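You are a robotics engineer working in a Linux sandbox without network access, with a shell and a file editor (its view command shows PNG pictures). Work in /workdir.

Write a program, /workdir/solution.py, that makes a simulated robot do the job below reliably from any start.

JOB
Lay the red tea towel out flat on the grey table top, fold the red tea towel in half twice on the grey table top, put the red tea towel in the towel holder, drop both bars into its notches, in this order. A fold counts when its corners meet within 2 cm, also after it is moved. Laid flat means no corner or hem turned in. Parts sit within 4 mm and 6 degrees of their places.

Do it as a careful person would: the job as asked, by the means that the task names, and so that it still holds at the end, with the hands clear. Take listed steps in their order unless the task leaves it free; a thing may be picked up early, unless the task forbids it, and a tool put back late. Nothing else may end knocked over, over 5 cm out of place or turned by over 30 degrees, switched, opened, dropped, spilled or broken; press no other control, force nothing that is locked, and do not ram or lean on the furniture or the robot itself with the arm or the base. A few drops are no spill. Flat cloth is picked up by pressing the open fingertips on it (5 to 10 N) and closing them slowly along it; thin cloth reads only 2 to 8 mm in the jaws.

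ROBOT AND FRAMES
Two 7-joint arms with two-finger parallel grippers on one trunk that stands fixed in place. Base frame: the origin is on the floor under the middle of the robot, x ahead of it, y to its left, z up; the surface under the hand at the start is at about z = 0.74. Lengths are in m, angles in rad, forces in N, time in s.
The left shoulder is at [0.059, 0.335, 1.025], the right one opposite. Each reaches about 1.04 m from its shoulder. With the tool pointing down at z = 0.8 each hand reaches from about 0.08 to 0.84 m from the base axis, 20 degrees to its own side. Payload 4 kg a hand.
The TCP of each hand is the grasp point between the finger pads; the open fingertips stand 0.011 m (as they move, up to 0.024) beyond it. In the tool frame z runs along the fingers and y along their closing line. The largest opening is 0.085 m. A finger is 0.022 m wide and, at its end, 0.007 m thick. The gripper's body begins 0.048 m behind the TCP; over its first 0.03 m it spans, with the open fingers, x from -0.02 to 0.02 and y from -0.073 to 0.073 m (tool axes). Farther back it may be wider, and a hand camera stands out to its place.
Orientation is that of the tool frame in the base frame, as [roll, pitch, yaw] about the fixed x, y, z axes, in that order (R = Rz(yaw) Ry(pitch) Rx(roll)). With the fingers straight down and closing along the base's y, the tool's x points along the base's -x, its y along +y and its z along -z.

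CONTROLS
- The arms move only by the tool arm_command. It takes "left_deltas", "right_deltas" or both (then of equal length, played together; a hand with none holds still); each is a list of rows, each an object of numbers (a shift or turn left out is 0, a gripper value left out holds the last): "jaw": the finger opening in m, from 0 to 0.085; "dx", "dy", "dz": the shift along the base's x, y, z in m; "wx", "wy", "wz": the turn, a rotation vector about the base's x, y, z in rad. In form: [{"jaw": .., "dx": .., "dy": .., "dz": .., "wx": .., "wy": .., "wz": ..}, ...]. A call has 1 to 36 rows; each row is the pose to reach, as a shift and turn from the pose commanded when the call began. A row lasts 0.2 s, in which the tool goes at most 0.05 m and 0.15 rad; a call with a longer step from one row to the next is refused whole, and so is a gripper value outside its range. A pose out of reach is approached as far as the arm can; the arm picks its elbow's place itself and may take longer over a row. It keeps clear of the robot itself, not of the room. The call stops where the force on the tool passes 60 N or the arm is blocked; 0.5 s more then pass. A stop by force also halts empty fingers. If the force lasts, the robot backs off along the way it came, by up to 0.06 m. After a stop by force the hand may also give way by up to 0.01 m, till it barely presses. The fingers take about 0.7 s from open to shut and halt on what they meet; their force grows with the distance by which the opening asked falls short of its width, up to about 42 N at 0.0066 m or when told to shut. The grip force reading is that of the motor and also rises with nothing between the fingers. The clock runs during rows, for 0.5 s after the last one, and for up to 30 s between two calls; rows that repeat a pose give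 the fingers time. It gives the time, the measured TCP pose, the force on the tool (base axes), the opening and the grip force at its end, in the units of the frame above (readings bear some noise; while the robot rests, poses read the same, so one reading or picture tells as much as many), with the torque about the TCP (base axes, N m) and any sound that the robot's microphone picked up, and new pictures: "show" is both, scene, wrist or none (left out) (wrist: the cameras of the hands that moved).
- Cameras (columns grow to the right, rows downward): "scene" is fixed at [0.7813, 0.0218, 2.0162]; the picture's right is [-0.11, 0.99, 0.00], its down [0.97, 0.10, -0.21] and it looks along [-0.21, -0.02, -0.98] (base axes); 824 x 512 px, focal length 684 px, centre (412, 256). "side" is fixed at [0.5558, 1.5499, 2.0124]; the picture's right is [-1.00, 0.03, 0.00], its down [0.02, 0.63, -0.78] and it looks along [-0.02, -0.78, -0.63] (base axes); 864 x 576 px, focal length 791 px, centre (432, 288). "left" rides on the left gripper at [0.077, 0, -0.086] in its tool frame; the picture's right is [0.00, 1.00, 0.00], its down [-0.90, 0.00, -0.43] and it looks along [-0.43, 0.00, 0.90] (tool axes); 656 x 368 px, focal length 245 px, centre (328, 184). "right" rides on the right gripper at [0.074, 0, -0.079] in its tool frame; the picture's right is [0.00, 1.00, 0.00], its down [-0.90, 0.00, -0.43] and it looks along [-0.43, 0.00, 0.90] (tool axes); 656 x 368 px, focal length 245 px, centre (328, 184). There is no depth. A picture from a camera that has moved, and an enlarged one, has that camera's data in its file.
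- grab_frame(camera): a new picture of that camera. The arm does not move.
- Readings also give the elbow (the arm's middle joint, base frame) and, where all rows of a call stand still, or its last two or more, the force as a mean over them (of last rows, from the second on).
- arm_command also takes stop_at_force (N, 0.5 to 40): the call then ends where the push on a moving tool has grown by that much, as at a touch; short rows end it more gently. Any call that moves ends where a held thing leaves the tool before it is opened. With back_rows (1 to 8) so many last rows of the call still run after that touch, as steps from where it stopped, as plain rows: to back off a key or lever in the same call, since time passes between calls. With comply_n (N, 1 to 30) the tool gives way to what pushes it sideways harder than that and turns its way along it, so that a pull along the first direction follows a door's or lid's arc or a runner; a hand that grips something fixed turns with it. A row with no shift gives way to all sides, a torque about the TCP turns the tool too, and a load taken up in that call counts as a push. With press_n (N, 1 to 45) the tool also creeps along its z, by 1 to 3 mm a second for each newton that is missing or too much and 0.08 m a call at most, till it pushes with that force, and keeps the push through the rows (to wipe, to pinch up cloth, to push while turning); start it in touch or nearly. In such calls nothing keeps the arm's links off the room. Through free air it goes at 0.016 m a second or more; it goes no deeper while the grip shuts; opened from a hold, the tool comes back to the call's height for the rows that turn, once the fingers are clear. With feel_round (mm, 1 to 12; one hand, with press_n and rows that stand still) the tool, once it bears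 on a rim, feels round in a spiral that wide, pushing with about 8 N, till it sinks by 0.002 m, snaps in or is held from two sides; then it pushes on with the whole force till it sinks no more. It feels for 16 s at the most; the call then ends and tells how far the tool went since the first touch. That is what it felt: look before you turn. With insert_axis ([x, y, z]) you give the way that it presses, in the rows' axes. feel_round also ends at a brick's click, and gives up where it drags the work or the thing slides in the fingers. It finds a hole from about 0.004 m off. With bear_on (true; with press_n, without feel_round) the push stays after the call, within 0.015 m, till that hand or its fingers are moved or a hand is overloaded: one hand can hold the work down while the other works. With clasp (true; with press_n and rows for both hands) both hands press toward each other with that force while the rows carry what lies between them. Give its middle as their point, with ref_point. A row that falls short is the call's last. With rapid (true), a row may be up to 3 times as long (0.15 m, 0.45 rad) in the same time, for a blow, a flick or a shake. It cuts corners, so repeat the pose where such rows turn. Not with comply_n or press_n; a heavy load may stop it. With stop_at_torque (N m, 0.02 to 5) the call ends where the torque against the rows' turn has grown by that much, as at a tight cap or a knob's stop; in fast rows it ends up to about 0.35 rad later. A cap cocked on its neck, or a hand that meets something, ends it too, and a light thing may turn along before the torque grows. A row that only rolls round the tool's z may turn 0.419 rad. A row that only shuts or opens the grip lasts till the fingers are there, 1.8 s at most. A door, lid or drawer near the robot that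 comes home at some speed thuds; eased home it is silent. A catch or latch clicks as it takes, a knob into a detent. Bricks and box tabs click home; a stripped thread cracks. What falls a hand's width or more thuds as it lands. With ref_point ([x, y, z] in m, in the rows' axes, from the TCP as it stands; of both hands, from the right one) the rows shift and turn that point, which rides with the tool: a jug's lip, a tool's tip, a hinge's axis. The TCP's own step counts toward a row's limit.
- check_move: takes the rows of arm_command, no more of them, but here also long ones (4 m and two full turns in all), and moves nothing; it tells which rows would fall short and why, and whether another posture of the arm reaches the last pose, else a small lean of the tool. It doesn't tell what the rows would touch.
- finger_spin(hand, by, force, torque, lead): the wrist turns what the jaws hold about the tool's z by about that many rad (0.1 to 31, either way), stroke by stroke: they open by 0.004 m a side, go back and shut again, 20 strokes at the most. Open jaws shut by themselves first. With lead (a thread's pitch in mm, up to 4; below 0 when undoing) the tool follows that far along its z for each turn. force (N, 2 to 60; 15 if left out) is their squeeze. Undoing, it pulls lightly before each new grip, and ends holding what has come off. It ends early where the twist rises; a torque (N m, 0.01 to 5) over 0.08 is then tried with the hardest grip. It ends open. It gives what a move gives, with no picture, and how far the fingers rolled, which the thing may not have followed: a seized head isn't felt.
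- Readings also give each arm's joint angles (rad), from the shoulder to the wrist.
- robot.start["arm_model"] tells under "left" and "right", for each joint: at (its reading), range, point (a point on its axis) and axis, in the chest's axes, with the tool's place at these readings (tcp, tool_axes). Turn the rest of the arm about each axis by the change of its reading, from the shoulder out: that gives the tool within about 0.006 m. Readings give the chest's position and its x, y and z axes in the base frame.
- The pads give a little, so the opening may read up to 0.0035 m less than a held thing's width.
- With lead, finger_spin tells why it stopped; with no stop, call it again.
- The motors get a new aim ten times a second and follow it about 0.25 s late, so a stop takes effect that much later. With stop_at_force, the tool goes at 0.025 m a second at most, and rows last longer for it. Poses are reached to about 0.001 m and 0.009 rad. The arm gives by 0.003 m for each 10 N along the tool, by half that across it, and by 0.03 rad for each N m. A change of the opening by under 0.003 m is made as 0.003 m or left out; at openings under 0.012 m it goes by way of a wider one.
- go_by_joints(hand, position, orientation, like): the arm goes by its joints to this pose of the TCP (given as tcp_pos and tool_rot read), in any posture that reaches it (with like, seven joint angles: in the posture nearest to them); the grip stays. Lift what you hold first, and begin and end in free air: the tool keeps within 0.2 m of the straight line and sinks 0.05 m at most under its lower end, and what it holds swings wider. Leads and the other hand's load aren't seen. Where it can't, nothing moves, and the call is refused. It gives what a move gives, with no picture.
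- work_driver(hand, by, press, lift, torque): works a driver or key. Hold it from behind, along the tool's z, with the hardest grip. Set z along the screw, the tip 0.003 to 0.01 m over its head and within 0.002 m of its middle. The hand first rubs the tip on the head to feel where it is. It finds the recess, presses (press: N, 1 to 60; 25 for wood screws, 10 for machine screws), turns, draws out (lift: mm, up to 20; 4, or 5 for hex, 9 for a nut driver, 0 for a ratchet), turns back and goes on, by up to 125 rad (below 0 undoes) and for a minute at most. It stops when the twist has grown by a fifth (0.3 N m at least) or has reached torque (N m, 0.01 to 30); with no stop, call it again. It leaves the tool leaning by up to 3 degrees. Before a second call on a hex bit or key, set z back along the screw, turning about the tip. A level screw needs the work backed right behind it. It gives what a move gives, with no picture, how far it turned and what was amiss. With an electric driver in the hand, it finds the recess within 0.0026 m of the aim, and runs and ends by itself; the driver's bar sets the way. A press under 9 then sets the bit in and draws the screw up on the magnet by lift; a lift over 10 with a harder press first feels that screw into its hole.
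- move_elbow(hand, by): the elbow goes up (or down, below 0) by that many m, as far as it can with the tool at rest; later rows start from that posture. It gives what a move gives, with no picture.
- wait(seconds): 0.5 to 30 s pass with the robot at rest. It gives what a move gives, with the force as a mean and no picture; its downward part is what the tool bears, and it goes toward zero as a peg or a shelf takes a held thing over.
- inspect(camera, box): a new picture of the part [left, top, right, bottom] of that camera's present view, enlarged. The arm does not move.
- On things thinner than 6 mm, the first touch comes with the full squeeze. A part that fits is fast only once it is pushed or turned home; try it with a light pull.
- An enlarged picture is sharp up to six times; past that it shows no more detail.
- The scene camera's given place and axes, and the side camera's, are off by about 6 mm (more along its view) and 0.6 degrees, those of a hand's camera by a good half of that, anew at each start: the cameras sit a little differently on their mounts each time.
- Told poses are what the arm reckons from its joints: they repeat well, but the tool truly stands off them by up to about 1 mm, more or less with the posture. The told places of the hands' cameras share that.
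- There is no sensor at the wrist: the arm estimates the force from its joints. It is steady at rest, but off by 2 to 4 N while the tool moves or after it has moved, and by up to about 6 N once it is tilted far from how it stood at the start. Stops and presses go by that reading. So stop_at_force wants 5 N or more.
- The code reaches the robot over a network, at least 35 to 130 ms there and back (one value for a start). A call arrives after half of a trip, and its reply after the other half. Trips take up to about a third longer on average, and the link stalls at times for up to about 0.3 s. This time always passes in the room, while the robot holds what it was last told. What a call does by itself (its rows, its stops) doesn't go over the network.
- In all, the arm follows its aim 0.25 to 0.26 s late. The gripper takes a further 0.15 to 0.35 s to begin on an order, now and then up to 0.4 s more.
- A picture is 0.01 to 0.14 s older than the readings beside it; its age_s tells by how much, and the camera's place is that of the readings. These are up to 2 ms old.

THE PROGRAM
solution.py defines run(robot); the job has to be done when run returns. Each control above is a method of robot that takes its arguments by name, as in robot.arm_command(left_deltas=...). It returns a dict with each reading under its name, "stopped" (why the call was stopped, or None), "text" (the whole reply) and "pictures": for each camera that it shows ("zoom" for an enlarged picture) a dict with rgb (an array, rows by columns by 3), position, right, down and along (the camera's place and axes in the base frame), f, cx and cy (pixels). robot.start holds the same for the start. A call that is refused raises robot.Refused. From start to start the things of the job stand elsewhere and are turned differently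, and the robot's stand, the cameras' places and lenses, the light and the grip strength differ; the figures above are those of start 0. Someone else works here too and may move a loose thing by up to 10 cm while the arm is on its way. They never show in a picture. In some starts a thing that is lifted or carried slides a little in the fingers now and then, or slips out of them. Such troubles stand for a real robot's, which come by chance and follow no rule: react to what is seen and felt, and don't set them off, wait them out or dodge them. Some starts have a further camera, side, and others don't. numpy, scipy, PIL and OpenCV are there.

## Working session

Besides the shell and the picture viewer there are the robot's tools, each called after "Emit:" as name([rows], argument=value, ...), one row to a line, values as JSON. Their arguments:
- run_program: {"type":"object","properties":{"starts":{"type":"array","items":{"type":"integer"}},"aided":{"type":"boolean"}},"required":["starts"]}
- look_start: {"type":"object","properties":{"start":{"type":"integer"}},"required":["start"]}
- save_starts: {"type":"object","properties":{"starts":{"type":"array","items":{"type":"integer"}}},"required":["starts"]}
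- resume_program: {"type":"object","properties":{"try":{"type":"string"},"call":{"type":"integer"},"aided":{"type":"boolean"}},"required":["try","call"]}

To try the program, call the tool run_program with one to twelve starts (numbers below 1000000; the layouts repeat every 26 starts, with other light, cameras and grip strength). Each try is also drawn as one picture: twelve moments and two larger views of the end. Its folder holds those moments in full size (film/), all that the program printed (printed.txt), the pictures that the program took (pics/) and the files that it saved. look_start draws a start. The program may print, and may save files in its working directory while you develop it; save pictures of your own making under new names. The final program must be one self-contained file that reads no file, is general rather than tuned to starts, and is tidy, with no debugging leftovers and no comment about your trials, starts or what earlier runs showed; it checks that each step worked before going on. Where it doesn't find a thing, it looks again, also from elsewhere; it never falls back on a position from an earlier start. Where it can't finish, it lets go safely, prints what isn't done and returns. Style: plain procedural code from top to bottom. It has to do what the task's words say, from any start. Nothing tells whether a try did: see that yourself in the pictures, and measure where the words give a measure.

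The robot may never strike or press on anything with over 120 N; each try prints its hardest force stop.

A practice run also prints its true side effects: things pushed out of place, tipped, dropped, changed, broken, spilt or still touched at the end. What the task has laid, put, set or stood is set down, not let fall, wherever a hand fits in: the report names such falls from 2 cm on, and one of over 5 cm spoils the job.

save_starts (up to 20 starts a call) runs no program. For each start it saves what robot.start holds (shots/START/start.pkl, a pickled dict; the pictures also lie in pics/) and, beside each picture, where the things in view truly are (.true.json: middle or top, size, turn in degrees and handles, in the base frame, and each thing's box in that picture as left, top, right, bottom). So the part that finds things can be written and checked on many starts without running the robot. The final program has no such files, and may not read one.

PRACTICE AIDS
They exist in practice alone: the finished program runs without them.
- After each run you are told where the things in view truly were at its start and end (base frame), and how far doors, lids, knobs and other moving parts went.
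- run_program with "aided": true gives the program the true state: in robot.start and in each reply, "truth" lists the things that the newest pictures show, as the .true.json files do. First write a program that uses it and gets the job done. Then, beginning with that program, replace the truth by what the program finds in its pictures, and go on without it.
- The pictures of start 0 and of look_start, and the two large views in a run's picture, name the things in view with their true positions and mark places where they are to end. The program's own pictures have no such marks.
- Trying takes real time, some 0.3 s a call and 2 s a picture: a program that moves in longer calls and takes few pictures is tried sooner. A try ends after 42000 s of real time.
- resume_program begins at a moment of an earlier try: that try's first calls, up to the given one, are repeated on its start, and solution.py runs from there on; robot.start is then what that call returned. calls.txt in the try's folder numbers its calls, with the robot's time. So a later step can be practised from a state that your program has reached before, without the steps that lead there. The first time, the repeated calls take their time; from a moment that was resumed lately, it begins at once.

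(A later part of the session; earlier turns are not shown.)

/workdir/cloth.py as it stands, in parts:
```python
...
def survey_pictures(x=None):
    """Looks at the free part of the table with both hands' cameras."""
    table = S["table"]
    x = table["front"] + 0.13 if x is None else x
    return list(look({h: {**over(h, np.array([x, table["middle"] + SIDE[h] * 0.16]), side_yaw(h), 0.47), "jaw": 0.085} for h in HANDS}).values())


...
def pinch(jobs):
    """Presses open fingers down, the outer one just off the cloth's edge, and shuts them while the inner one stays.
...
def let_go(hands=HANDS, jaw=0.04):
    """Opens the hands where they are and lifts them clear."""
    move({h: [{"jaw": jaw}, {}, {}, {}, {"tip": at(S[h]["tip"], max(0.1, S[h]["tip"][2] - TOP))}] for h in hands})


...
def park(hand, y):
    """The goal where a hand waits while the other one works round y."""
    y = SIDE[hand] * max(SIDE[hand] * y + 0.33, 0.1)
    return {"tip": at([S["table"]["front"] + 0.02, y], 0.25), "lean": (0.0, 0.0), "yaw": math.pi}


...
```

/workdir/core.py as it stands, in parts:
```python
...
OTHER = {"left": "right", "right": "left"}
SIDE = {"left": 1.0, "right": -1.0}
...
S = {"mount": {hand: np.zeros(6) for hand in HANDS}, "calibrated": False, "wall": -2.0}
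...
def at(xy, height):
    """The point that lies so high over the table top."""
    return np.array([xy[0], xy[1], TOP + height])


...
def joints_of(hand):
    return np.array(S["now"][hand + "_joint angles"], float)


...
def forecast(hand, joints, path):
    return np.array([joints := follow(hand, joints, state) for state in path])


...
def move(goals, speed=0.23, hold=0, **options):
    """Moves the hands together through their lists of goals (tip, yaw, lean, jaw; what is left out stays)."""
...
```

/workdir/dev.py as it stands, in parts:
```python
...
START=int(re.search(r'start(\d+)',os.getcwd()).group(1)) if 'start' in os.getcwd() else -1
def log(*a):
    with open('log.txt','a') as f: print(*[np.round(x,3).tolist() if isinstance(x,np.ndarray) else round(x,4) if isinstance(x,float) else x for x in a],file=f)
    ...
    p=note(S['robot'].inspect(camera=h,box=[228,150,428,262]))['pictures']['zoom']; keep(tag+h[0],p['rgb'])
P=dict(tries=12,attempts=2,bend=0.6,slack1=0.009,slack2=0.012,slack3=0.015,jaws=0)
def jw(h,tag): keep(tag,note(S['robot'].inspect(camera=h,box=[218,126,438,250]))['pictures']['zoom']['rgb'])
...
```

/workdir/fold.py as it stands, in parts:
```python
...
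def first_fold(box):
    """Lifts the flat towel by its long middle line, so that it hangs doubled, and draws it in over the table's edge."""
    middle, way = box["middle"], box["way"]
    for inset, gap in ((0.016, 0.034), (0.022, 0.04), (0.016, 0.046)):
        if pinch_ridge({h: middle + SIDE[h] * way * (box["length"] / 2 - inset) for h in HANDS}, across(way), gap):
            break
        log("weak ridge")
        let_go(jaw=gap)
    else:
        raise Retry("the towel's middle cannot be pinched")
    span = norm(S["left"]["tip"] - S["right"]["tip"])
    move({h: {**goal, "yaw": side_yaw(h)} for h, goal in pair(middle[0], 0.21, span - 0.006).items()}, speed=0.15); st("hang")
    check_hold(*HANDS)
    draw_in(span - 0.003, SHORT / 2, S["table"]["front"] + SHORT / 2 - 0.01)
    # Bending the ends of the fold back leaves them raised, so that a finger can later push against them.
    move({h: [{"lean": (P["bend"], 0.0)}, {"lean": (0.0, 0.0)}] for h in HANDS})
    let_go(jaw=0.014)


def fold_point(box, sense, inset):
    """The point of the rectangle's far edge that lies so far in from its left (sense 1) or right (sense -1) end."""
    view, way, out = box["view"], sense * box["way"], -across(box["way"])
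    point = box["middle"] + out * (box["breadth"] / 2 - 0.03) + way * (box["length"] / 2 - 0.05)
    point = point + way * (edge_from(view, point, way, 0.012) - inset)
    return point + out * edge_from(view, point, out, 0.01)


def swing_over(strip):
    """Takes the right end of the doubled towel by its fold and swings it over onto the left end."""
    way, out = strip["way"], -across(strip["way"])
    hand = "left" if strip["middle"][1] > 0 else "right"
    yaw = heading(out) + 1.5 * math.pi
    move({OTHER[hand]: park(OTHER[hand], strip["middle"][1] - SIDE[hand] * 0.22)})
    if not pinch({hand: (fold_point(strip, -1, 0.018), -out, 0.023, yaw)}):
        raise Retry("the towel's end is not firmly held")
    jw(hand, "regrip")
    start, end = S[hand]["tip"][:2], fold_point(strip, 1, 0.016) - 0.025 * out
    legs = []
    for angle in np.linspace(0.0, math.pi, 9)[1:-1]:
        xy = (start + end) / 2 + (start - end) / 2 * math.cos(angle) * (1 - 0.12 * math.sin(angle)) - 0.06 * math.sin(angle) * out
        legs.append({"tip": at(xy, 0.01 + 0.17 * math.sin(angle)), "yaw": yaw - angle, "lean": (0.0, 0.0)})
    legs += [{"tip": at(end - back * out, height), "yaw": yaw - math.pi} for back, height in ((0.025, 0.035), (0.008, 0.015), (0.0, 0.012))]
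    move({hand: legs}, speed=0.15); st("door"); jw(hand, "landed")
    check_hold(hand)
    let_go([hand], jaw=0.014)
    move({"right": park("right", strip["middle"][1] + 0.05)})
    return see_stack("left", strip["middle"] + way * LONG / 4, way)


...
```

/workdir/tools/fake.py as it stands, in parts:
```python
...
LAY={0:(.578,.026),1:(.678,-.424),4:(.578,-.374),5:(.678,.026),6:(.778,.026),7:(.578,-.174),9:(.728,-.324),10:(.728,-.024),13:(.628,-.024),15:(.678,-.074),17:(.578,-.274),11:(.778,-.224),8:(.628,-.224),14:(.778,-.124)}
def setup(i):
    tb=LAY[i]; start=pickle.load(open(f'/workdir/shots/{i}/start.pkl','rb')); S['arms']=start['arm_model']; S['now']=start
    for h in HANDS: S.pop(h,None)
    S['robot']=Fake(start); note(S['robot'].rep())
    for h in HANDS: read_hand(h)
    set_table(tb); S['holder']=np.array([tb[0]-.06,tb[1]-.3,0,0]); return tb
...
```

```bash
cd /workdir; cat bars.py; cat tools/fake.py; ls tools; ls runs | tail -20
```

```text
# ---------------------------------------------------------------- the bars

def box_corners(pose, size, height):
    """The corners of a level rectangle round a pose."""
    return [at(p, height) for p in placed(pose, np.array([[-1, -1], [-1, 1], [1, 1], [1, -1]]) * size / 2)]


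def see_holder():
    """Measures the holder from above with the right hand's camera; gives its pose and the enlarged picture."""
    for tries in range(5):
        guess = S["holder"]
        jaw = 0.0 if holds("right") else 0.085
        pic = look({"right": {**over("right", guess[:2], math.pi, 0.44 + 0.02 * tries, 0.22), "jaw": jaw}})["right"]
        pose = rough_holder(pic, guess[:2] - 0.35, guess[:2] + 0.35)
        if pose is not None and norm(pose[:2] - guess[:2]) < 0.025:
            pic = enlarged("right", pic, box_corners(pose, HOLDER + (0.13, 0.08), RIM))
            exact = exact_holder(pic, pose)
            keep("holder", pic["rgb"]); dump("holder", pic); log("holder", pose, exact is not None and exact.round(4).tolist(), S.get("fit"), truth_of("towel holder"))
            if exact is not None:
                S["holder"] = np.r_[exact[:3], 0.0]
                return S["holder"], pic
        elif pose is None:
            pose = rough_holder(grab("scene"), *EVERYWHERE)
        S["holder"] = guess if pose is None else pose
    raise Trouble("the holder is not found")


def notch_line(holder, side):
    """The pose of a bar that sits in the holder's left (side 1) or right (side -1) pair of notches."""
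    return np.r_[holder[:2] + side * NOTCH_AT * across(along(holder[2])), holder[2], NOTCH_FLOOR - (CAP - SHAFT) / 2]


def lies_on(bar, line):
    return norm(bar[:2] - line[:2]) < 0.05 and abs((bar[:2] - line[:2]) @ across(along(line[2]))) < 0.015 and abs(wrap(bar[2] - line[2], math.pi)) < 0.1


def sits(bar, line):
    """Whether a measured bar lies where a seated one does."""
    if bar is None:
        return False
    off = np.r_[(bar - line)[:2] @ turn([0, 0, line[2]])[:2, :2], wrap(bar[2] - line[2], math.pi), bar[3] - line[3]]
    log("seated?", off.round(4).tolist(), S.get("fit"))
    return bool(np.all(np.abs(off) < [0.003, 0.004, 0.025, 0.005]))


def loose_bars(holder, taken):
    """Yields rough poses of bars that are not in their notches, looking in one place after the other."""
    for offset in ((-0.2, 0.0), (0.0, 0.0), None, (-0.1, 0.25), (0.2, 0.0)):
        if offset is None:
            bars = rough_bars(grab("scene"), *EVERYWHERE)
        else:
            xy = holder[:2] + offset
            bars = rough_bars(look({"right": {**over("right", xy, math.pi, 0.4), "jaw": 0.05}})["right"], xy - 0.35, xy + 0.35)
        log("bars at", offset, [b.round(3).tolist() for b in bars])
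        yield from (bar for bar in sorted(bars, key=lambda b: (b[3] < 0.03, b[0])) if not any(lies_on(bar, line) for line in taken))


def see_bar(guess):
    """Measures a bar from close above; None if it is not there."""
    for _ in range(3):
        yaw = math.pi + wrap(guess[2] + math.pi / 2, math.pi)
        pic = look({"right": {**over("right", guess[:2], yaw, guess[3] + 0.24, 0.1), "jaw": 0.05}})["right"]
        bars = rough_bars(pic, guess[:2] - 0.28, guess[:2] + 0.28)
        bar = min(bars, key=lambda b: norm(b[:2] - guess[:2]) + 2 * abs((b[:2] - guess[:2]) @ across(along(guess[2]))), default=None)
        if bar is None:
            return None
        if norm(bar[:2] - guess[:2]) < 0.025:
            pic = enlarged("right", pic, box_corners(bar, np.array([BAR + 0.07, 0.12]), bar[3]))
            exact = exact_bar(pic, bar)
            keep("bar", pic["rgb"]); dump("bar", pic); log("bar", bar, exact is not None and exact.round(4).tolist(), S.get("fit"), truth_of("dark wooden bar"))
            if exact is not None:
                return np.r_[exact[:3], exact[3] if exact[3] > 0.006 else 0.0]
        guess = bar
    return None


def bar_grip(pose, yaw, offset, pitch, lift=0.0):
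    """The hand's goal on a bar's shaft, so far from its middle and leaning along it by pitch."""
    tip = at(pose[:2] + offset * along(yaw), pose[3] + CAP / 2 + lift) + (0.008 - 0.008 * abs(pitch)) * tool_axes(yaw, pitch * along(yaw))[:, 2]
    return {"tip": tip, "yaw": yaw, "lean": pitch * along(yaw)}


def plan_grip(bar, line, holder):
    """Yaws at the bar and at its notches, offset and pitch with which the arm reaches both and the fingers clear the prongs."""
    prongs = placed(holder, np.array([(u * HOLDER[0] / 2, v * NOTCH_AT + w) for u in (-1, 1) for v in (-1, 1) for w in (-0.02, 0.0, 0.02)]))
    plans = []
    for yaws in ((wrap(bar[2], math.pi) + i * math.pi, line[2] + j * math.pi) for i in range(3) for j in range(3)):
        for offset in np.linspace(-0.06, 0.06, 13):
            near = np.abs((prongs - bar[:2] - offset * along(yaws[0])) @ np.array([along(yaws[0]), across(along(yaws[0]))]).T)
            touches = np.any((near[:, 0] < 0.026) & (near[:, 1] < 0.054))
            for pitch in np.linspace(-0.5, 0.5, 11):
                plans.append((abs(offset) * 8 + abs(pitch) + touches + 0.05 * abs(yaws[0] - yaws[1]) + 0.1 * abs(yaws[1] - math.pi), *yaws, offset, pitch))
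    for _, first, second, offset, pitch in sorted(plans):
        goals = [bar_grip(pose, yaw, offset, pitch, lift) for pose, yaw in ((bar, first), (line, second)) for lift in (0.0, 0.08)]
        spans = [posture("right", g["tip"], tool_axes(g["yaw"], g["lean"])) for g in goals]
        if all(0.277 < s < 0.71 and b < 1.88 for s, b in spans) and all(yaw_room("right", g["tip"], g["yaw"]) > 0.3 for g in goals):
            return first, second, offset, pitch
    raise Retry("a bar is out of reach")


def lower(goal):
    """Lowers the right hand gently to its goal; gives by how much something keeps it higher."""
    move({"right": goal}, speed=0.02, stop_at_force=6)
    return tip_of("right")[2] - goal["tip"][2]


def check_bar_held():
    if not SHAFT - 0.005 < width("right") < SHAFT + 0.002:
        raise Retry("the bar is not in the hand")


def rise(height):
    move({"right": {"tip": at(S["right"]["tip"], max(height, S["right"]["tip"][2] - TOP))}})


def set_bar(bar, side):
    """Takes a bar and lowers it into a pair of notches, shifting it lengthwise if an end cap lands on the prongs."""
    line = notch_line(S["holder"], side)
    first, second, offset, pitch = plan_grip(bar, line, S["holder"])
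    log("plan", first, second, offset, pitch)
    move({"right": [{**bar_grip(bar, first, offset, pitch, 0.09), "jaw": 0.026}, bar_grip(bar, first, offset, pitch, 0.025)]})
    if lower(bar_grip(bar, first, offset, pitch)) > 0.005:
        raise Retry("the fingers met something beside the bar")
    move({"right": [{"jaw": 0.0}, {}, {}, {}]})
    check_bar_held()
    carry = CARRY - line[3]
    pic = move({"right": [bar_grip(bar, first, offset, pitch, max(0.01, CARRY - bar[3])), bar_grip(line, second, offset, pitch, carry)]},
               speed=0.12, show="wrist")["pictures"]["right"]
    check_bar_held()
    seen = rough_holder(pic, line[:2] - 0.35, line[:2] + 0.35)
    log("holder still?", None if seen is None else (seen - S["holder"]).round(3).tolist(), truth_of("dark wooden bar"))
    if seen is None or norm(seen[:2] - S["holder"][:2]) > 0.012 or abs(seen[2] - S["holder"][2]) > 0.06:
        line = notch_line(see_holder()[0], side)
        second += wrap(line[2] - second, math.pi)
    move({"right": [bar_grip(line, second, offset, pitch, carry), bar_grip(line, second, offset, pitch, 0.032)]}, speed=0.12)
    check_bar_held()
    heights = []
    for shift in (0.0, 0.003, -0.003, 0.006, -0.006, 0.01, -0.01, 0.0):
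        goal = bar_grip(line, second, offset + shift, pitch)
        if heights:
            move({"right": [{"tip": S["right"]["tip"] + 0.005 * UP}, {"tip": goal["tip"] + (heights[-1] + 0.005) * UP}]})
        heights.append(lower(goal)); log("shift", shift, "high", heights[-1])
        if heights[-1] < max(0.007, heights[0] - 0.006):
            return


def drop_bars():
    """Goes on until the pictures show a bar seated in each pair of notches."""
    for _ in range(8):
        try:
            holder, pic = see_holder()
            lines = {side: notch_line(holder, side) for side in (-1, 1)}
            bars = rough_bars(pic, holder[:2] - 0.25, holder[:2] + 0.25)
            seated = [side for side, line in lines.items() if sits(exact_bar(pic, line), line)]
            taken = [side for side, line in lines.items() if side in seated or any(lies_on(bar, line) for bar in bars)]
            if len(taken) == 2:
                seated += [side for side in taken if side not in seated and sits(see_bar(lines[side]), lines[side])]
            log("seated", seated, "taken", taken)
            if len(seated) == 2:
                return
            side = next(s for s in lines if s not in (seated if len(taken) == 2 else taken))
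            guesses = [lines[side]] if side in taken else loose_bars(holder, [lines[s] for s in taken])
            bar = next((b for b in map(see_bar, guesses) if b is not None), None)
            if bar is None:
                raise Retry("no loose bar is seen")
            set_bar(bar, side)
        except Retry as why:
            log("again:", str(why)[:70])
            if holds("right"):
                lower({"tip": at(S["right"]["tip"], 0.003)})
        move({"right": [{"jaw": 0.026}, {}, {}, {}]})
        rise(0.14)
    raise Trouble("the bars are not both in their notches")
# kinematic dry run (least-change IK) of the fold / carry / look / bar motions for all table places
import pickle,sys
for f in ('core','find','cloth','fold','bars','main','dev','exp'): exec(open(f'/workdir/{f}.py').read())
L=[]
def log(*a): L.append(a)
def st(*a): pass
def gaps(): return ''
def trace(*a): pass
def keep(*a): pass
def jw(*a): pass
def edge_middle(box,way,reach): return box['middle']+way*reach
def dump(*a): pass
def watch(*a): pass
def close_look(aims):
    look({h: {**over(h, t["point"] + 0.02 * t["inward"], yaw, 0.225, 0.24), "jaw": 0.07} for h, (t, yaw) in aims.items()}); return {h:t for h,(t,y) in aims.items()}
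class Fake:
    class Refused(Exception): pass
    def __init__(s,start):
        s.q={h:np.array(start[h+'_joint angles'],float) for h in HANDS}; s.t=0; s.stat={}; s.jaw=dict.fromkeys(HANDS,0.085); s.grip=0.004
    def rep(s):
        d={'stopped':None,'text':'','time_s':s.t,'chest position':[0,0,1.025],'pictures':{h:{'position':np.zeros(3),'right':UP,'down':UP,'along':UP,'rgb':0} for h in HANDS}}
        for h in HANDS:
            p,ax,_=arm_at(h,s.q[h]); d.update({h+'_tcp_pos':p[-1],h+'_tool_rot':Rotation.from_matrix(ax).as_euler('xyz'),h+'_width':max(s.grip,s.jaw[h]),h+'_joint angles':s.q[h].tolist()})
        return d
    def grab_frame(s,camera): return s.rep()
    def tally(s):
        x=s.stat; x['gap']=min(x.get('gap',9),clearance(s.q)); x['wall']=min(x.get('wall',9),wall_gap('right',[s.q['right']]))
        for h in HANDS:
            lo,hi=np.transpose(S['arms'][h]['range']); room=np.minimum(s.q[h]-lo,hi-s.q[h])
            if room.min()<x.get('room',(9,))[0]: x['room']=(room.min(),h[0]+str(room.argmin()+1))
    def go_by_joints(s,hand,position,orientation,like):
        dev=norm(arm_at(hand,(s.q[hand]+like)/2)[0][-1]-position); s.stat['dev']=max(s.stat.get('dev',0),dev*(1 if holds(hand) else 0.3)); s.q[hand]=np.array(like); s.stat['n']=s.stat.get('n',0)+1; s.t+=2; s.tally(); return s.rep()
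    def arm_command(s,**k):
        hs=[h for h in HANDS if h+'_deltas' in k]; base={h:arm_at(h,s.q[h]) for h in hs}; prev={h:np.zeros(6) for h in hs}; n=len(k[hs[0]+'_deltas']); assert 1<=n<=36
        for i in range(n):
            for h in hs:
                row=k[h+'_deltas'][i]; v=np.array([row[x] for x in ('dx','dy','dz','wx','wy','wz')]); s.jaw[h]=row.get('jaw',s.jaw[h]); assert 0<=s.jaw[h]<=0.085
                assert norm(v[:3]-prev[h][:3])<=0.05 and norm(turn_vector(turn(v[3:])@turn(prev[h][3:]).T))<=0.15,(v,prev); prev[h]=v
                for _ in range(3):
                    p,ax,J=arm_at(h,s.q[h]); e=np.r_[base[h][0][-1]+v[:3]-p[-1],turn_vector(turn(v[3:])@base[h][1]@ax.T)]
                    s.q[h]=s.q[h]+J.T@np.linalg.solve(J@J.T+1e-5*np.eye(6),e)
            s.tally()
        s.t+=0.2*n+0.5
        return s.rep()
def stage(name,fn):
    S['robot'].stat={}; r=None
    try: r=fn(); err=''
    except Retry as e: err='!!'+str(e)
    x=S['robot'].stat; room=x.get('room',(9,''))
    print(f" {name}:"+(f"g{x['gap']*1000:.0f}" if x.get('gap',9)<0.06 else '')+(f"w{x['wall']*1000:.0f}" if x.get('wall',9)<0.05 else '')+(f"[{room[1]} {room[0]:.2f}]" if room[0]<0.1 else '')+(f"e{x['n']}" if 'n' in x else '')+(f"d{x['dev']*1000:.0f}" if x.get('dev',0)>0.004 else '')+''.join('FLIP' for h in HANDS if abs(S['robot'].q[h][2])>1.4)+err,end='',flush=True); return r
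LAY={0:(.578,.026),1:(.678,-.424),4:(.578,-.374),5:(.678,.026),6:(.778,.026),7:(.578,-.174),9:(.728,-.324),10:(.728,-.024),13:(.628,-.024),15:(.678,-.074),17:(.578,-.274),11:(.778,-.224),8:(.628,-.224),14:(.778,-.124)}
def setup(i):
    tb=LAY[i]; start=pickle.load(open(f'/workdir/shots/{i}/start.pkl','rb')); S['arms']=start['arm_model']; S['now']=start
    for h in HANDS: S.pop(h,None)
    S['robot']=Fake(start); note(S['robot'].rep())
    for h in HANDS: read_hand(h)
    set_table(tb); S['holder']=np.array([tb[0]-.06,tb[1]-.3,0,0]); return tb
if __name__=='__main__':
  only=sys.argv[1].split(',') if len(sys.argv)>1 else None
  for kv in sys.argv[2:]: P[kv.split('=')[0]]=float(kv.split('=')[1])
  want=lambda k: only is None or k in only
  for i in LAY:
    tb=setup(i); T=S['table']; print(tb,end='')
    stage('sv',survey_pictures); m=np.array([T['front']+SHORT/2,T['middle']])
    ends=[dict(point=np.array([T['front']+.02,T['middle']+k*.245]),inward=unit([1,-k]),clean=True) for k in (1,-1)]
    if want('flat'):
      _zv,_ft=zone_view,find_tips
      zone_view=lambda *a:None; show=lambda *a,**k:None
      for holder in HANDS:
        def seq():
            global find_tips,zone_view
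            move({OTHER[holder]: park(OTHER[holder], T['middle'])})
            take_tip(holder,dict(point=np.array([tb[0]-.1,T['middle']+.05*SIDE[holder]]),inward=along(1.0+i),clean=True))
            y=np.clip(0.0,T['middle']-.15,T['middle']+.15)
            find_tips=lambda v:[dict(point=np.array([T['near']+.07,y]),inward=along(0.2*SIDE[holder]),clean=True)]; zone_view=lambda *a:1
            take_lowest(holder); zone_view=lambda *a:None
            lay_diagonal(OTHER[holder]); k=HANDS[i%2]; hand_over(OTHER[k])
            find_tips=lambda v:[dict(point=S[k]['tip'][:2]+[-.26,-SIDE[k]*.39],inward=unit([1,SIDE[k]*.2]),clean=True,angle=1.5,weave=1)]; zone_view=lambda *a:1
            take_peak(OTHER[k]); zone_view=lambda *a:None
            span=stretch(OTHER[k],.39,.38,LONG); draw_in(span,SHORT,T['front']+SHORT-.015,.014); let_go(); survey_pictures()
        stage('open'+holder[0],seq)
      zone_view,find_tips=_zv,_ft
      stage('cal',lambda:[look({h: over(h, m+[0,SIDE[h]*.16], side_yaw(h) + SIDE[h] * by, height, 0.2) for h in HANDS}) for by, height in ((0.0, 0.26), (math.pi / 2, 0.3), (math.pi, 0.26), (math.pi, 0.44), (math.pi / 2, 0.44))]+[survey_pictures(),look({h: over(h, m+[0,SIDE[h]*.2], side_yaw(h), 0.27, 0.2) for h in HANDS})])
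      stage('hem',lambda:lay_from_hem(ends,0.0))
      def drop(hs):
        move(pair(T['near']+.08,.39,.38,yaw=math.pi,lean=(0,0),jaw=0.0))
        for h in hs: S[h]['jaw']=0.04
        put_down()
      stage('pd',lambda:[drop(x) for x in ([],['left'],['right'])])
    if want('fold'):
      stage('f1',lambda:[survey_pictures(),first_fold(dict(middle=m,way=np.array([0,1.]),length=LONG,breadth=SHORT))])
      m=np.array([T['front']+SHORT/4,T['middle']]); survey_pictures(); look({h: over(h, m+[0,SIDE[h]*.2], side_yaw(h), 0.27, 0.2) for h in HANDS})
      def see_stack(hand,middle,way,base=0.0):
        look({hand: {**over(hand, middle, math.pi + wrap(heading(way) - math.pi / 2, math.pi), 0.32, 0.2), "jaw": 0.085}}); return dict(middle=middle,way=way,length=.246,breadth=.178,view=0)
      def fold_point(box,sense,inset): return box['middle']-across(box['way'])*box['breadth']/2+sense*box['way']*(box['length']/2-inset)
      edge_from=lambda *a:.123
      g=stage('door',lambda:swing_over(dict(middle=m,way=along(math.pi/2+P.get('skew',0)),length=.494,breadth=.178)))
      g=g and stage('sq',lambda:square_up(g))
      if g is not None:
        b=stage('lk',lambda:[look({'right':over('right',S['holder'][:2],math.pi,.44,.22)}),see_stack('right',g,np.array([0,-1.]))])
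        stage('in',lambda:[into_holder(b[1]),log('END',S['right']['tip'][:2]-S['holder'][:2],S['right']['yaw']),see_stack('right',S['holder'][:2],np.array([0,-1.]))])
        print([(np.round(l[1],3).tolist(),round(math.degrees(l[2])-180)) for l in L if l[0]=='END'][-1:],end='')
        def fb():
            look({"right": over("right", S['holder'][:2] + [0.0, 0.1], math.pi, 0.44, 0.22)}); move({"left": park("left", S["table"]["middle"])})
            pinch_ridge({'right':S['holder'][:2]},[0,1.],.05,.016); move({"right": {"tip": at(S['holder'][:2], 0.55)}}, speed=0.15); put_down()
        stage('fb',fb)
    if want('bars'):
      move({'left':park('left',T['middle'])}); S['robot'].grip=SHAFT; rough_holder=lambda *a:S['holder']
      for side,dx,dy,a in ((-1,-.17,0.05,1.5),(1,-.24,-0.01,1.65)):
        def seq():
            look({'right':{**over('right',S['holder'][:2],math.pi,.44,.22),'jaw':.085}}); look({"right": over("right", S['holder'][:2]-[.2,0], math.pi, 0.4)})
            bar=np.r_[S['holder'][:2]+[dx,dy],a,0]
            look({"right":over("right", bar[:2], math.pi + wrap(bar[2] + math.pi / 2, math.pi), 0.24, 0.1)})
            set_bar(bar,side); move({"right": [{"jaw": 0.026}, {}, {}, {}]}); rise(0.14)
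        stage('bar',seq)
    print([l for l in L if 'winding' in l[0]][:2] or ''); L.clear()
__pycache__
brief.py
cloth_021.py
cloth_024.py
cloth_028.py
cloth_030.py
cloth_045.py
cloth_052.py
cloth_old.py
core_052.py
corners.py
damage.py
exp009.py
exp_049.py
exp_051.py
f1scan.py
f2scan.py
fake.py
fake2.py
flatfit.py
fold_021.py
fold_024.py
fold_028.py
fold_030.py
fold_042.py
fold_043.py
fold_045.py
fold_052.py
guard.py
ik.py
ikfit.py
last.sh
main_052.py
mont.py
names.py
short.py
solution_045.py
solution_051.py
solution_full.py
tbars.py
tbars2.py
tedge.py
tfind.py
tfind2.py
twist.py
viewpkl.py
038_start13
039_start13
040_start4
041_start13
042_start13
043_start13
044_start13
045_start0
045_start15
045_start18
045_start3
045_start4
045_start7
046_start13
047_start13
048_start13
049_start13
050_start13
051_start13
052_start13
```

```bash
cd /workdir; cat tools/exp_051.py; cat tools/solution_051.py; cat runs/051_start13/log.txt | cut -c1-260
```

```text
def saved_view(folder):
    import glob
    pics,_=pickle.load(open(sorted(glob.glob(f'/workdir/runs/{folder}/v*_measure.pkl'))[-1],'rb')); return zone_view(pics,0.004)
def jz(h,tag): keep(tag,note(S['robot'].inspect(camera=h,box=[258,150,398,229]))['pictures']['zoom']['rgb'])
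def tryit(f,*a,**k):
    try: return f(*a,**k)
    except Retry as e: log('RETRY',str(e)[:70])
def next_variant():
    q=open('/workdir/queue.txt').read().strip().split('\n'); open('/workdir/queue.txt','w').write('\n'.join(q[1:])+'\n')
    log('VARIANT',q[0]); P.update(eval('dict('+q[0]+')'))
def jw(h,tag): keep(tag,note(S['robot'].inspect(camera=h,box=[218,126,438,250]))['pictures']['zoom']['rgb'])
def door(box):
    middle, way, table = box["middle"], box["way"], S["table"]
    out = -across(way)
    hand = "left" if middle[1] > 0 else "right"
    ends = [edge_middle(box, s*way, box["length"]/2) - s*way*P['einset'] for s in (-1,1)]
    ends = [p + out*edge_from(box['view'],p,out,0.01) for p in ends]
    log('ends',*ends)
    by = heading(out)
    move({OTHER[hand]: {'tip':at([table['front'], middle[1]-SIDE[hand]*0.55],0.25),'yaw':math.pi,'lean':(0,0)}})
    pinch({'left':(ends[1],-out,P['curl'],1.5*math.pi+by)}); jw('left','curl')
    e2=S['left']['tip'][:2]
    move({'left':[{'tip':at(e2,0.007),'lean':out*P['bend']},{'tip':at(e2,0.008),'lean':(0,0)}]},speed=0.1)
    let_go(['left'],jaw=0.014); st('curled'); jw('left','curled')
    pinch({hand:(ends[0],-out,P['regrip'],1.5*math.pi+by)}); jw(hand,'regrip')
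    a=S[hand]['tip'][:2]; b=e2+way*P['beyond']; c=(a+b)/2; R=norm(b-a)/2
    legs=[]
    for f in np.linspace(0,1,9)[1:-1]:
        s,k=math.sin(f*math.pi),math.cos(f*math.pi)
        legs.append({'tip':at(c-way*R*k*(1-0.12*s)-out*P['aside']*s,0.01+P['high']*s),'yaw':by+1.5*math.pi-f*math.pi,'lean':(0,0)})
    legs+=[{'tip':at(b-out*0.025,0.035),'yaw':by+0.5*math.pi},{'tip':at(b-out*0.008,0.015)},{'tip':at(b+out*P['past'],0.012)}]
    move({hand:legs},speed=0.15); st('door'); jw(hand,'landed'); check_hold(hand)
    let_go([hand],jaw=0.014)
    pic=look({'left':{**over('left',middle+way*0.123,math.pi+by,0.32,0.2),'jaw':0.085}})['left']
    view=cloth_view([pic],middle-0.3,middle+0.35,0.006); show('rough',view,pics=[pic]); st('rough')
    keep('roughz',enlarged('left',pic,[at(b+[u,v],0) for u in (-.04,.04) for v in (-.05,.05)])['rgb'])
    return e2,view
def rehang(box,end,view):
    way,table=box['way'],S['table']; out=-across(way); by=heading(out)
    p=end-out*0.02-way*0.05; p=p+way*(edge_from(view,p,way,0.02)-P['pinset']); log('edge',p+out*edge_from(view,p,out,0.012)); end=p+out*(0.02+0.024)
    p=end-way*0.12-out*0.03; p=p-way*(edge_from(view,p,-way,0.01)-P['cin']); c=p+out*edge_from(view,p,out,0.01)
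    log('pair',end,'C',c)
    pinch({'left':(end,-out,P['pair'],by+1.5*math.pi),'right':(c,-out,P['cgrip'],by+0.5*math.pi)},leans={'left':-out*P['plean'],'right':-out*P['clean']}); jw('left','pair'); jw('right','C')
    span=norm(S['left']['tip']-S['right']['tip']); y=table['middle']-0.08
    hang=pair(box['middle'][0],0.21,span-0.002,y,lean=(0,0))
    for h in HANDS: hang[h].update(yaw=side_yaw(OTHER[h]))
    move(hang,speed=0.15,hold=2); st('hang'); log('gaps',gaps()); jw('left','hang'); jw('right','hang'); check_hold(*HANDS)
    x=table['front']+SHORT/2+0.04
    draw_in(span-0.002,SHORT/2,x,0.012,y); log('gaps',gaps())
    let_go(jaw=0.03)
    move({'left':park('left',y+0.1)})
    return see_stack(np.array([x-0.07,y]),np.array([0,-1.]))
for f in ('core','find','cloth','fold','bars','main','dev','exp'): exec(open(f'/workdir/{f}.py').read())
def run(robot):
    restore(robot,'030_start13'); P.update(einset=0.018,pinset=0.02,beyond=0.002,regrip=0.022,pair=0.027,cgrip=0.026,cin=0.028,aside=0.06,high=0.17,past=-0.002,plean=0.0,clean=0.0,curl=0.024,bend=0.5); next_variant()
    try:
        box=outline_box(saved_view('030_start13'),[0,1.])
        rehang(box,*door(box)); st('stack')
    except (Trouble,Retry) as why: log('TROUBLE',why)
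zone {'near': 0.28, 'front': 0.37, 'far': 0.97, 'left': 0.474, 'right': -0.097, 'middle': 0.189} [0.566, -0.324, 0.0, 0.0] [-0.18, -0.097]
mount [0.0006, 0.0013, 0.0005, 0.0015, 0.0026, 0.003] 0.0226
mount [-0.0002, -0.0015, -0.0002, -0.0049, -0.0002, 0.0002] 0.0325
VARIANT x=1
box [0.456, 0.19] 90.0 0.4936 0.1783 0.0079 0.0062 [0.001, 0.008, 0.003, 0.004] [0.501, 0.19] free 1.0
ends [0.55, -0.039] [0.551, 0.418]
   elbow left 0.414 0.199 0.187 1.6 None
   elbow left 0.414 -0.6514 -0.646 4.5 None
[shut] t=215.9 real=89 l:[0.529, 0.418, 0.743] y270 w=0.0027 F=[2.8, 2.2, 7.1] r:[0.37, -0.359, 0.99] y180 w=0.0852 F=[-1.8, 1.0, 0.0]
       [[0.375, 0.437, 0.754], [0.379, 0.431, 0.751], [0.375, -0.059, 0.741], [0.375, -0.055, 0.743]] 0.5 0.755 
[curled] t=221.9 real=155 l:[0.527, 0.418, 0.839] y270 w=0.0135 F=[-0.9, 1.0, -1.3] r:[0.37, -0.359, 0.99] y180 w=0.0852 F=[-1.7, 0.2, -1.1]
       [[0.372, 0.436, 0.754], [0.377, 0.43, 0.751], [0.375, -0.059, 0.741], [0.375, -0.055, 0.743]] 0.51 0.754 
[shut] t=229.9 real=203 l:[0.53, -0.039, 0.743] y270 w=0.0039 F=[2.2, 0.9, 6.0] r:[0.37, -0.359, 0.99] y180 w=0.0852 F=[-1.7, 0.5, -0.9]
       [[0.372, 0.436, 0.754], [0.376, 0.43, 0.751], [0.379, -0.06, 0.741], [0.379, -0.055, 0.743]] 0.5 0.754 
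[door] t=235.9 real=272 l:[0.524, 0.42, 0.747] y90 w=0.0033 F=[-0.9, 0.0, 0.6] r:[0.37, -0.359, 0.99] y180 w=0.0852 F=[-1.4, 0.6, -0.8]
       [[0.371, 0.436, 0.754], [0.375, 0.43, 0.751], [0.375, 0.384, 0.755], [0.381, 0.358, 0.748]] 0.25 0.773 
[rough] t=242.4 real=307 l:[0.444, 0.314, 0.954] y180 w=0.0852 F=[-0.3, 1.3, -1.1] r:[0.37, -0.359, 0.99] y180 w=0.0852 F=[-1.9, 0.8, 0.0]
       [[0.371, 0.436, 0.754], [0.375, 0.43, 0.751], [0.375, 0.383, 0.755], [0.381, 0.358, 0.748]] 0.25 0.774 
edge [0.547, 0.419]
pair [0.553, 0.419] C [0.545, 0.219]
[shut] t=250.8 real=373 l:[0.528, 0.418, 0.745] y270 w=0.0051 F=[0.7, -1.0, 6.2] r:[0.521, 0.22, 0.746] y90 w=0.0024 F=[0.0, 2.1, 6.7]
       [[0.373, 0.434, 0.754], [0.377, 0.429, 0.751], [0.377, 0.381, 0.754], [0.384, 0.356, 0.748]] 0.23 0.773 
[hang] t=254.2 real=421 l:[0.454, 0.208, 0.946] y270 w=0.0036 F=[1.1, 0.7, 0.7] r:[0.454, 0.01, 0.944] y90 w=0.0021 F=[-2.3, 1.4, -1.1]
       [[0.454, 0.222, 0.779], [0.463, 0.212, 0.781], [0.428, 0.214, 0.787], [0.433, 0.213, 0.784]] 0.06 0.956 
gaps [0.014, 0.006, 0.023, 0.036, 0.028, 0.03]
[over] t=257.9 real=465 l:[0.24, 0.206, 0.821] y270 w=0.0036 F=[0.3, 0.6, 0.0] r:[0.241, 0.01, 0.821] y90 w=0.0021 F=[-1.0, 1.3, -0.2]
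       [[0.253, 0.221, 0.655], [0.259, 0.211, 0.658], [0.226, 0.213, 0.662], [0.23, 0.215, 0.659]] 0.06 0.833 
[laid] t=261.7 real=521 l:[0.582, 0.207, 0.752] y270 w=0.0036 F=[-0.7, 0.2, -0.7] r:[0.582, 0.011, 0.752] y90 w=0.0021 F=[-1.9, 0.7, -0.2]
       [[0.422, 0.22, 0.752], [0.422, 0.216, 0.748], [0.425, 0.213, 0.76], [0.424, 0.216, 0.757]] 0.24 0.765 
gaps [0.006, 0.004, 0.007, 0.013, 0.011, 0.009]
gaps [0.006, 0.005, 0.007, 0.014, 0.012, 0.009]
box [0.511, 0.102] -88.2 0.2455 0.1769 0.0053 0.0039 [0.002, 0.001, 0.005, 0.008] [0.252, 0.18] free 1.0
[stack] t=272.8 real=575 l:[0.391, 0.539, 0.99] y180 w=0.0303 F=[-0.2, -0.5, -0.8] r:[0.5, 0.109, 0.954] y180 w=0.0852 F=[-1.2, -0.6, -1.4]
       [[0.422, 0.22, 0.752], [0.422, 0.216, 0.748], [0.425, 0.213, 0.761], [0.424, 0.216, 0.757]] 0.25 0.761 
```

```bash
cd /workdir; cat > /tmp/t1.py <<'E'
import sys; sys.argv=['x']; __name__='t'
exec(open('/workdir/tools/fake.py').read())
class Stop(Exception): pass
for i in LAY:
    tb=setup(i); T=S['table']; survey_pictures(); m=np.array([T['front']+SHORT/2,T['middle']])
    _di=draw_in
    def draw_in(*a):
        _di(*a); raise Stop
    try: first_fold(dict(middle=m,way=np.array([0,1.]),length=LONG,breadth=SHORT))
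    except Stop: pass
    draw_in=_di
    out=[]
    for k in (-.3,-.2,-.1,0,.1,.2,.3):
        c=forecast('left',joints_of('left'),[{**S['left'],'lean':np.array([.55,k])*f} for f in np.linspace(0,1,14)])
        out.append(f"{np.abs(np.diff(c,axis=0)).sum():.1f}/{np.abs(c[:,5]).min():.2f}")
    print(tb,np.round(joints_of('left'),2),*out)
E
python3 /tmp/t1.py
```

```text
(0.578, 0.026) [-0.39  0.78 -0.25  1.7   0.27  0.69  1.57] 3.1/0.00 2.7/0.02 2.3/0.03 2.1/0.02 2.9/0.03 3.8/0.00 4.5/0.02
(0.678, -0.424) [ 0.77  0.93  0.3   1.33 -0.3   0.92  1.16] 3.0/0.03 2.3/0.01 2.4/0.03 2.6/0.13 2.7/0.28 2.7/0.43 2.6/0.57
(0.578, -0.374) [ 0.62  0.87  0.13  1.45 -0.13  0.83  1.12] 2.5/0.00 2.3/0.01 2.7/0.01 2.9/0.00 3.0/0.15 3.0/0.30 3.0/0.44
(0.678, 0.026) [-0.19  0.76  0.06  1.71 -0.07  0.67  1.87] 4.0/0.00 3.7/0.02 3.4/0.03 2.9/0.02 2.4/0.03 2.2/0.00 2.9/0.02
(0.778, 0.026) [-0.28  0.93 -0.17  1.32  0.17  0.91  1.65] 3.2/0.11 2.9/0.01 2.5/0.00 2.1/0.02 2.5/0.02 3.3/0.05 4.0/0.03
(0.578, -0.174) [ 0.19  0.75  0.01  1.73 -0.01  0.66  1.4 ] 3.3/0.02 2.6/0.00 1.9/0.02 2.5/0.04 3.1/0.00 3.5/0.02 3.8/0.01
(0.728, -0.324) [ 0.6   0.92  0.32  1.37 -0.32  0.91  1.38] 4.0/0.05 3.1/0.01 2.3/0.01 2.2/0.03 2.5/0.09 2.8/0.22 2.9/0.35
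(0.728, -0.024) [-0.31  0.85 -0.32  1.55  0.34  0.79  1.42] 2.8/0.02 2.4/0.04 2.2/0.01 2.9/0.04 3.7/0.03 4.4/0.02 5.0/0.02
(0.628, -0.024) [-0.23  0.76 -0.15  1.74  0.17  0.66  1.56] 3.3/0.01 2.9/0.01 2.3/0.03 2.1/0.03 2.8/0.01 3.6/0.00 4.2/0.01
(0.678, -0.074) [ 0.03  0.74  0.09  1.76 -0.1   0.65  1.69] 4.1/0.02 3.6/0.03 3.0/0.02 2.4/0.01 2.1/0.01 2.8/0.02 3.4/0.03
(0.578, -0.274) [ 0.44  0.8   0.1   1.63 -0.11  0.73  1.28] 3.1/0.00 2.3/0.04 2.2/0.01 2.7/0.00 3.1/0.02 3.3/0.04 3.4/0.17
(0.778, -0.224) [ 0.43  0.95  0.38  1.31 -0.38  0.96  1.6 ] 4.9/0.03 4.1/0.05 3.2/0.00 2.5/0.04 2.2/0.04 2.5/0.07 2.8/0.17
(0.628, -0.224) [ 0.4   0.77  0.18  1.69 -0.19  0.7   1.45] 3.9/0.02 3.1/0.01 2.3/0.04 2.2/0.01 2.7/0.00 3.1/0.01 3.3/0.03
(0.778, -0.124) [-0.1   0.93 -0.31  1.35  0.31  0.9   1.28] 2.6/0.01 2.3/0.03 2.8/0.03 3.4/0.02 4.0/0.00 4.5/0.04 4.8/0.03
```

```bash
cd /workdir; python3 - <<'E'
s=open('fold.py').read()
old=s[s.index("    # Bending the ends of the fold back"):s.index("def fold_point")]
new='''    let_go(["right"], jaw=0.014)
    if P["explicit"]:
        let_go(["left"], jaw=0.014)
    else:
        raise_flap()


def raise_flap():
    """Bends back the edge that the left hand holds, so that it stays raised and a finger can later push against it."""
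    def travel(lean):
        course = forecast("left", joints_of("left"), [{**S["left"], "lean": lean * k} for k in np.linspace(0.0, 1.0, 14)])
        return np.abs(np.diff(course, axis=0)).sum() + abs(lean[1])

    lean = min((np.array([0.52, aside]) for aside in np.linspace(-0.2, 0.2, 9)), key=travel)
    move({"left": [{"tip": at(S["left"]["tip"], 0.007), "lean": lean}, {"lean": (0.0, 0.0)}]})
    let_go(["left"], jaw=0.014); jw("left", "flap"); log("flap", lean, joints_of("left"))


'''
s=s.replace(old,new)
old='''    if not pinch({hand: (fold_point(strip, -1, 0.018), -out, 0.023, yaw)}):'''
new='''    if P["explicit"]:
        move({"right": park("right", strip["middle"][1] - 0.22)})
        pinch({"left": (fold_point(strip, 1, 0.018), -out, 0.024, yaw)}); raise_flap()
        move({OTHER[hand]: park(OTHER[hand], strip["middle"][1] - SIDE[hand] * 0.22)})
'''+old
s=s.replace(old,new)
open('fold.py','w').write(s)
s=open('dev.py').read()
s=s.replace("attempts=2,bend=0.6,","attempts=2,explicit=int(START in (3,13)),")
open('dev.py','w').write(s)
E
(python3 tools/fake.py fold > /tmp/a.txt &  python3 tools/fake.py fold explicit=1 > /tmp/b.txt; wait); cat /tmp/a.txt /tmp/b.txt; python3 tools/names.py core.py find.py cloth.py fold.py bars.py main.py dev.py exp.py solution.py
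```

```text
(0.578, 0.026) sv:e1 f1: door: sq:g37[l4 0.09] lk: in:w39[([-0.0, -0.103], 0)] fb:
(0.678, -0.424) sv: f1: door:e1 sq:g49 lk: in:[([-0.0, -0.101], 0)] fb:
(0.578, -0.374) sv: f1: door:e1 sq:g47[r4 0.09] lk: in:[([-0.0, -0.102], 0)] fb:
(0.678, 0.026) sv: f1: door:e1 sq:g50 lk: in:w13e1[([0.0, -0.102], 0)] fb:
(0.778, 0.026) sv: f1: door: sq:g50 lk: in:w45[([0.002, -0.104], -1)] fb:
(0.578, -0.174) sv: f1:[l4 0.10] door:e2 sq:g44 lk: in:[([-0.0, -0.103], 0)] fb:e1
(0.728, -0.324) sv: f1: door:e2 sq:g50 lk: in:[([0.0, -0.102], -1)] fb:
(0.728, -0.024) sv: f1: door: sq:g50 lk: in:[([0.0, -0.103], -1)] fb:
(0.628, -0.024) sv:e2 f1: door: sq:g46[l4 0.10] lk: in:[([-0.0, -0.103], 0)] fb:
(0.678, -0.074) sv:[r7 0.09]e1d5 f1: door:e1d4 sq:g50 lk: in:[([0.0, -0.102], 0)] fb:
(0.578, -0.274) sv: f1:[l4 0.10] door:e1 sq:g37[r4 0.08] lk: in:[([-0.0, -0.103], 0)] fb:
(0.778, -0.224) sv: f1: door:e1d6 sq:g50 lk: in:[([0.002, -0.104], -1)] fb:
(0.628, -0.224) sv: f1:[l4 0.09] door:e2 sq:g46[r4 0.10] lk: in:[([-0.0, -0.103], 0)] fb:
(0.778, -0.124) sv: f1: door: sq:g50 lk: in:[([0.002, -0.104], -1)] fb:
(0.578, 0.026) sv:e1 f1: door:e1d6 sq:g37e1 lk: in:w39[([-0.0, -0.103], 0)] fb:
(0.678, -0.424) sv: f1: door:e1 sq:g49 lk: in:[([-0.0, -0.101], 0)] fb:
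(0.578, -0.374) sv: f1: door:e1 sq:g47[r4 0.09] lk: in:[([-0.0, -0.102], 0)] fb:
(0.678, 0.026) sv: f1: door:e1d4 sq:g50 lk: in:w13e1[([0.0, -0.102], 0)] fb:
(0.778, 0.026) sv: f1: door:e1d7 sq:g50 lk: in:w45[([0.002, -0.104], -1)] fb:
(0.578, -0.174) sv: f1:[l4 0.10] door:e2 sq:g44 lk: in:[([-0.0, -0.103], 0)] fb:e1
(0.728, -0.324) sv: f1: door:e2 sq:g50 lk: in:[([0.0, -0.102], -1)] fb:
(0.728, -0.024) sv: f1: door: sq:g50 lk: in:[([0.0, -0.103], -1)] fb:
(0.628, -0.024) sv:e2 f1: door:e2d6 sq:g46e1 lk: in:[([-0.0, -0.103], 0)] fb:
(0.678, -0.074) sv:[r7 0.09]e1d5 f1: door:e1d4 sq:g50 lk: in:[([0.0, -0.102], 0)] fb:
(0.578, -0.274) sv: f1:[l4 0.10] door:e1 sq:g37[r4 0.08] lk: in:[([-0.0, -0.103], 0)] fb:
(0.778, -0.224) sv: f1: door:e1d6 sq:g50 lk: in:[([0.002, -0.104], -1)] fb:
(0.628, -0.224) sv: f1:[l4 0.09] door:e2 sq:g46 lk: in:[([-0.0, -0.103], 0)] fb:
(0.778, -0.124) sv: f1: door: sq:g50 lk: in:[([0.002, -0.104], -1)] fb:
unused: ['jaws', 'jz', 'next_variant', 'on_plane', 'restore', 'saved_view', 'set_table', 'snap', 'tryit', 'zoom']
```

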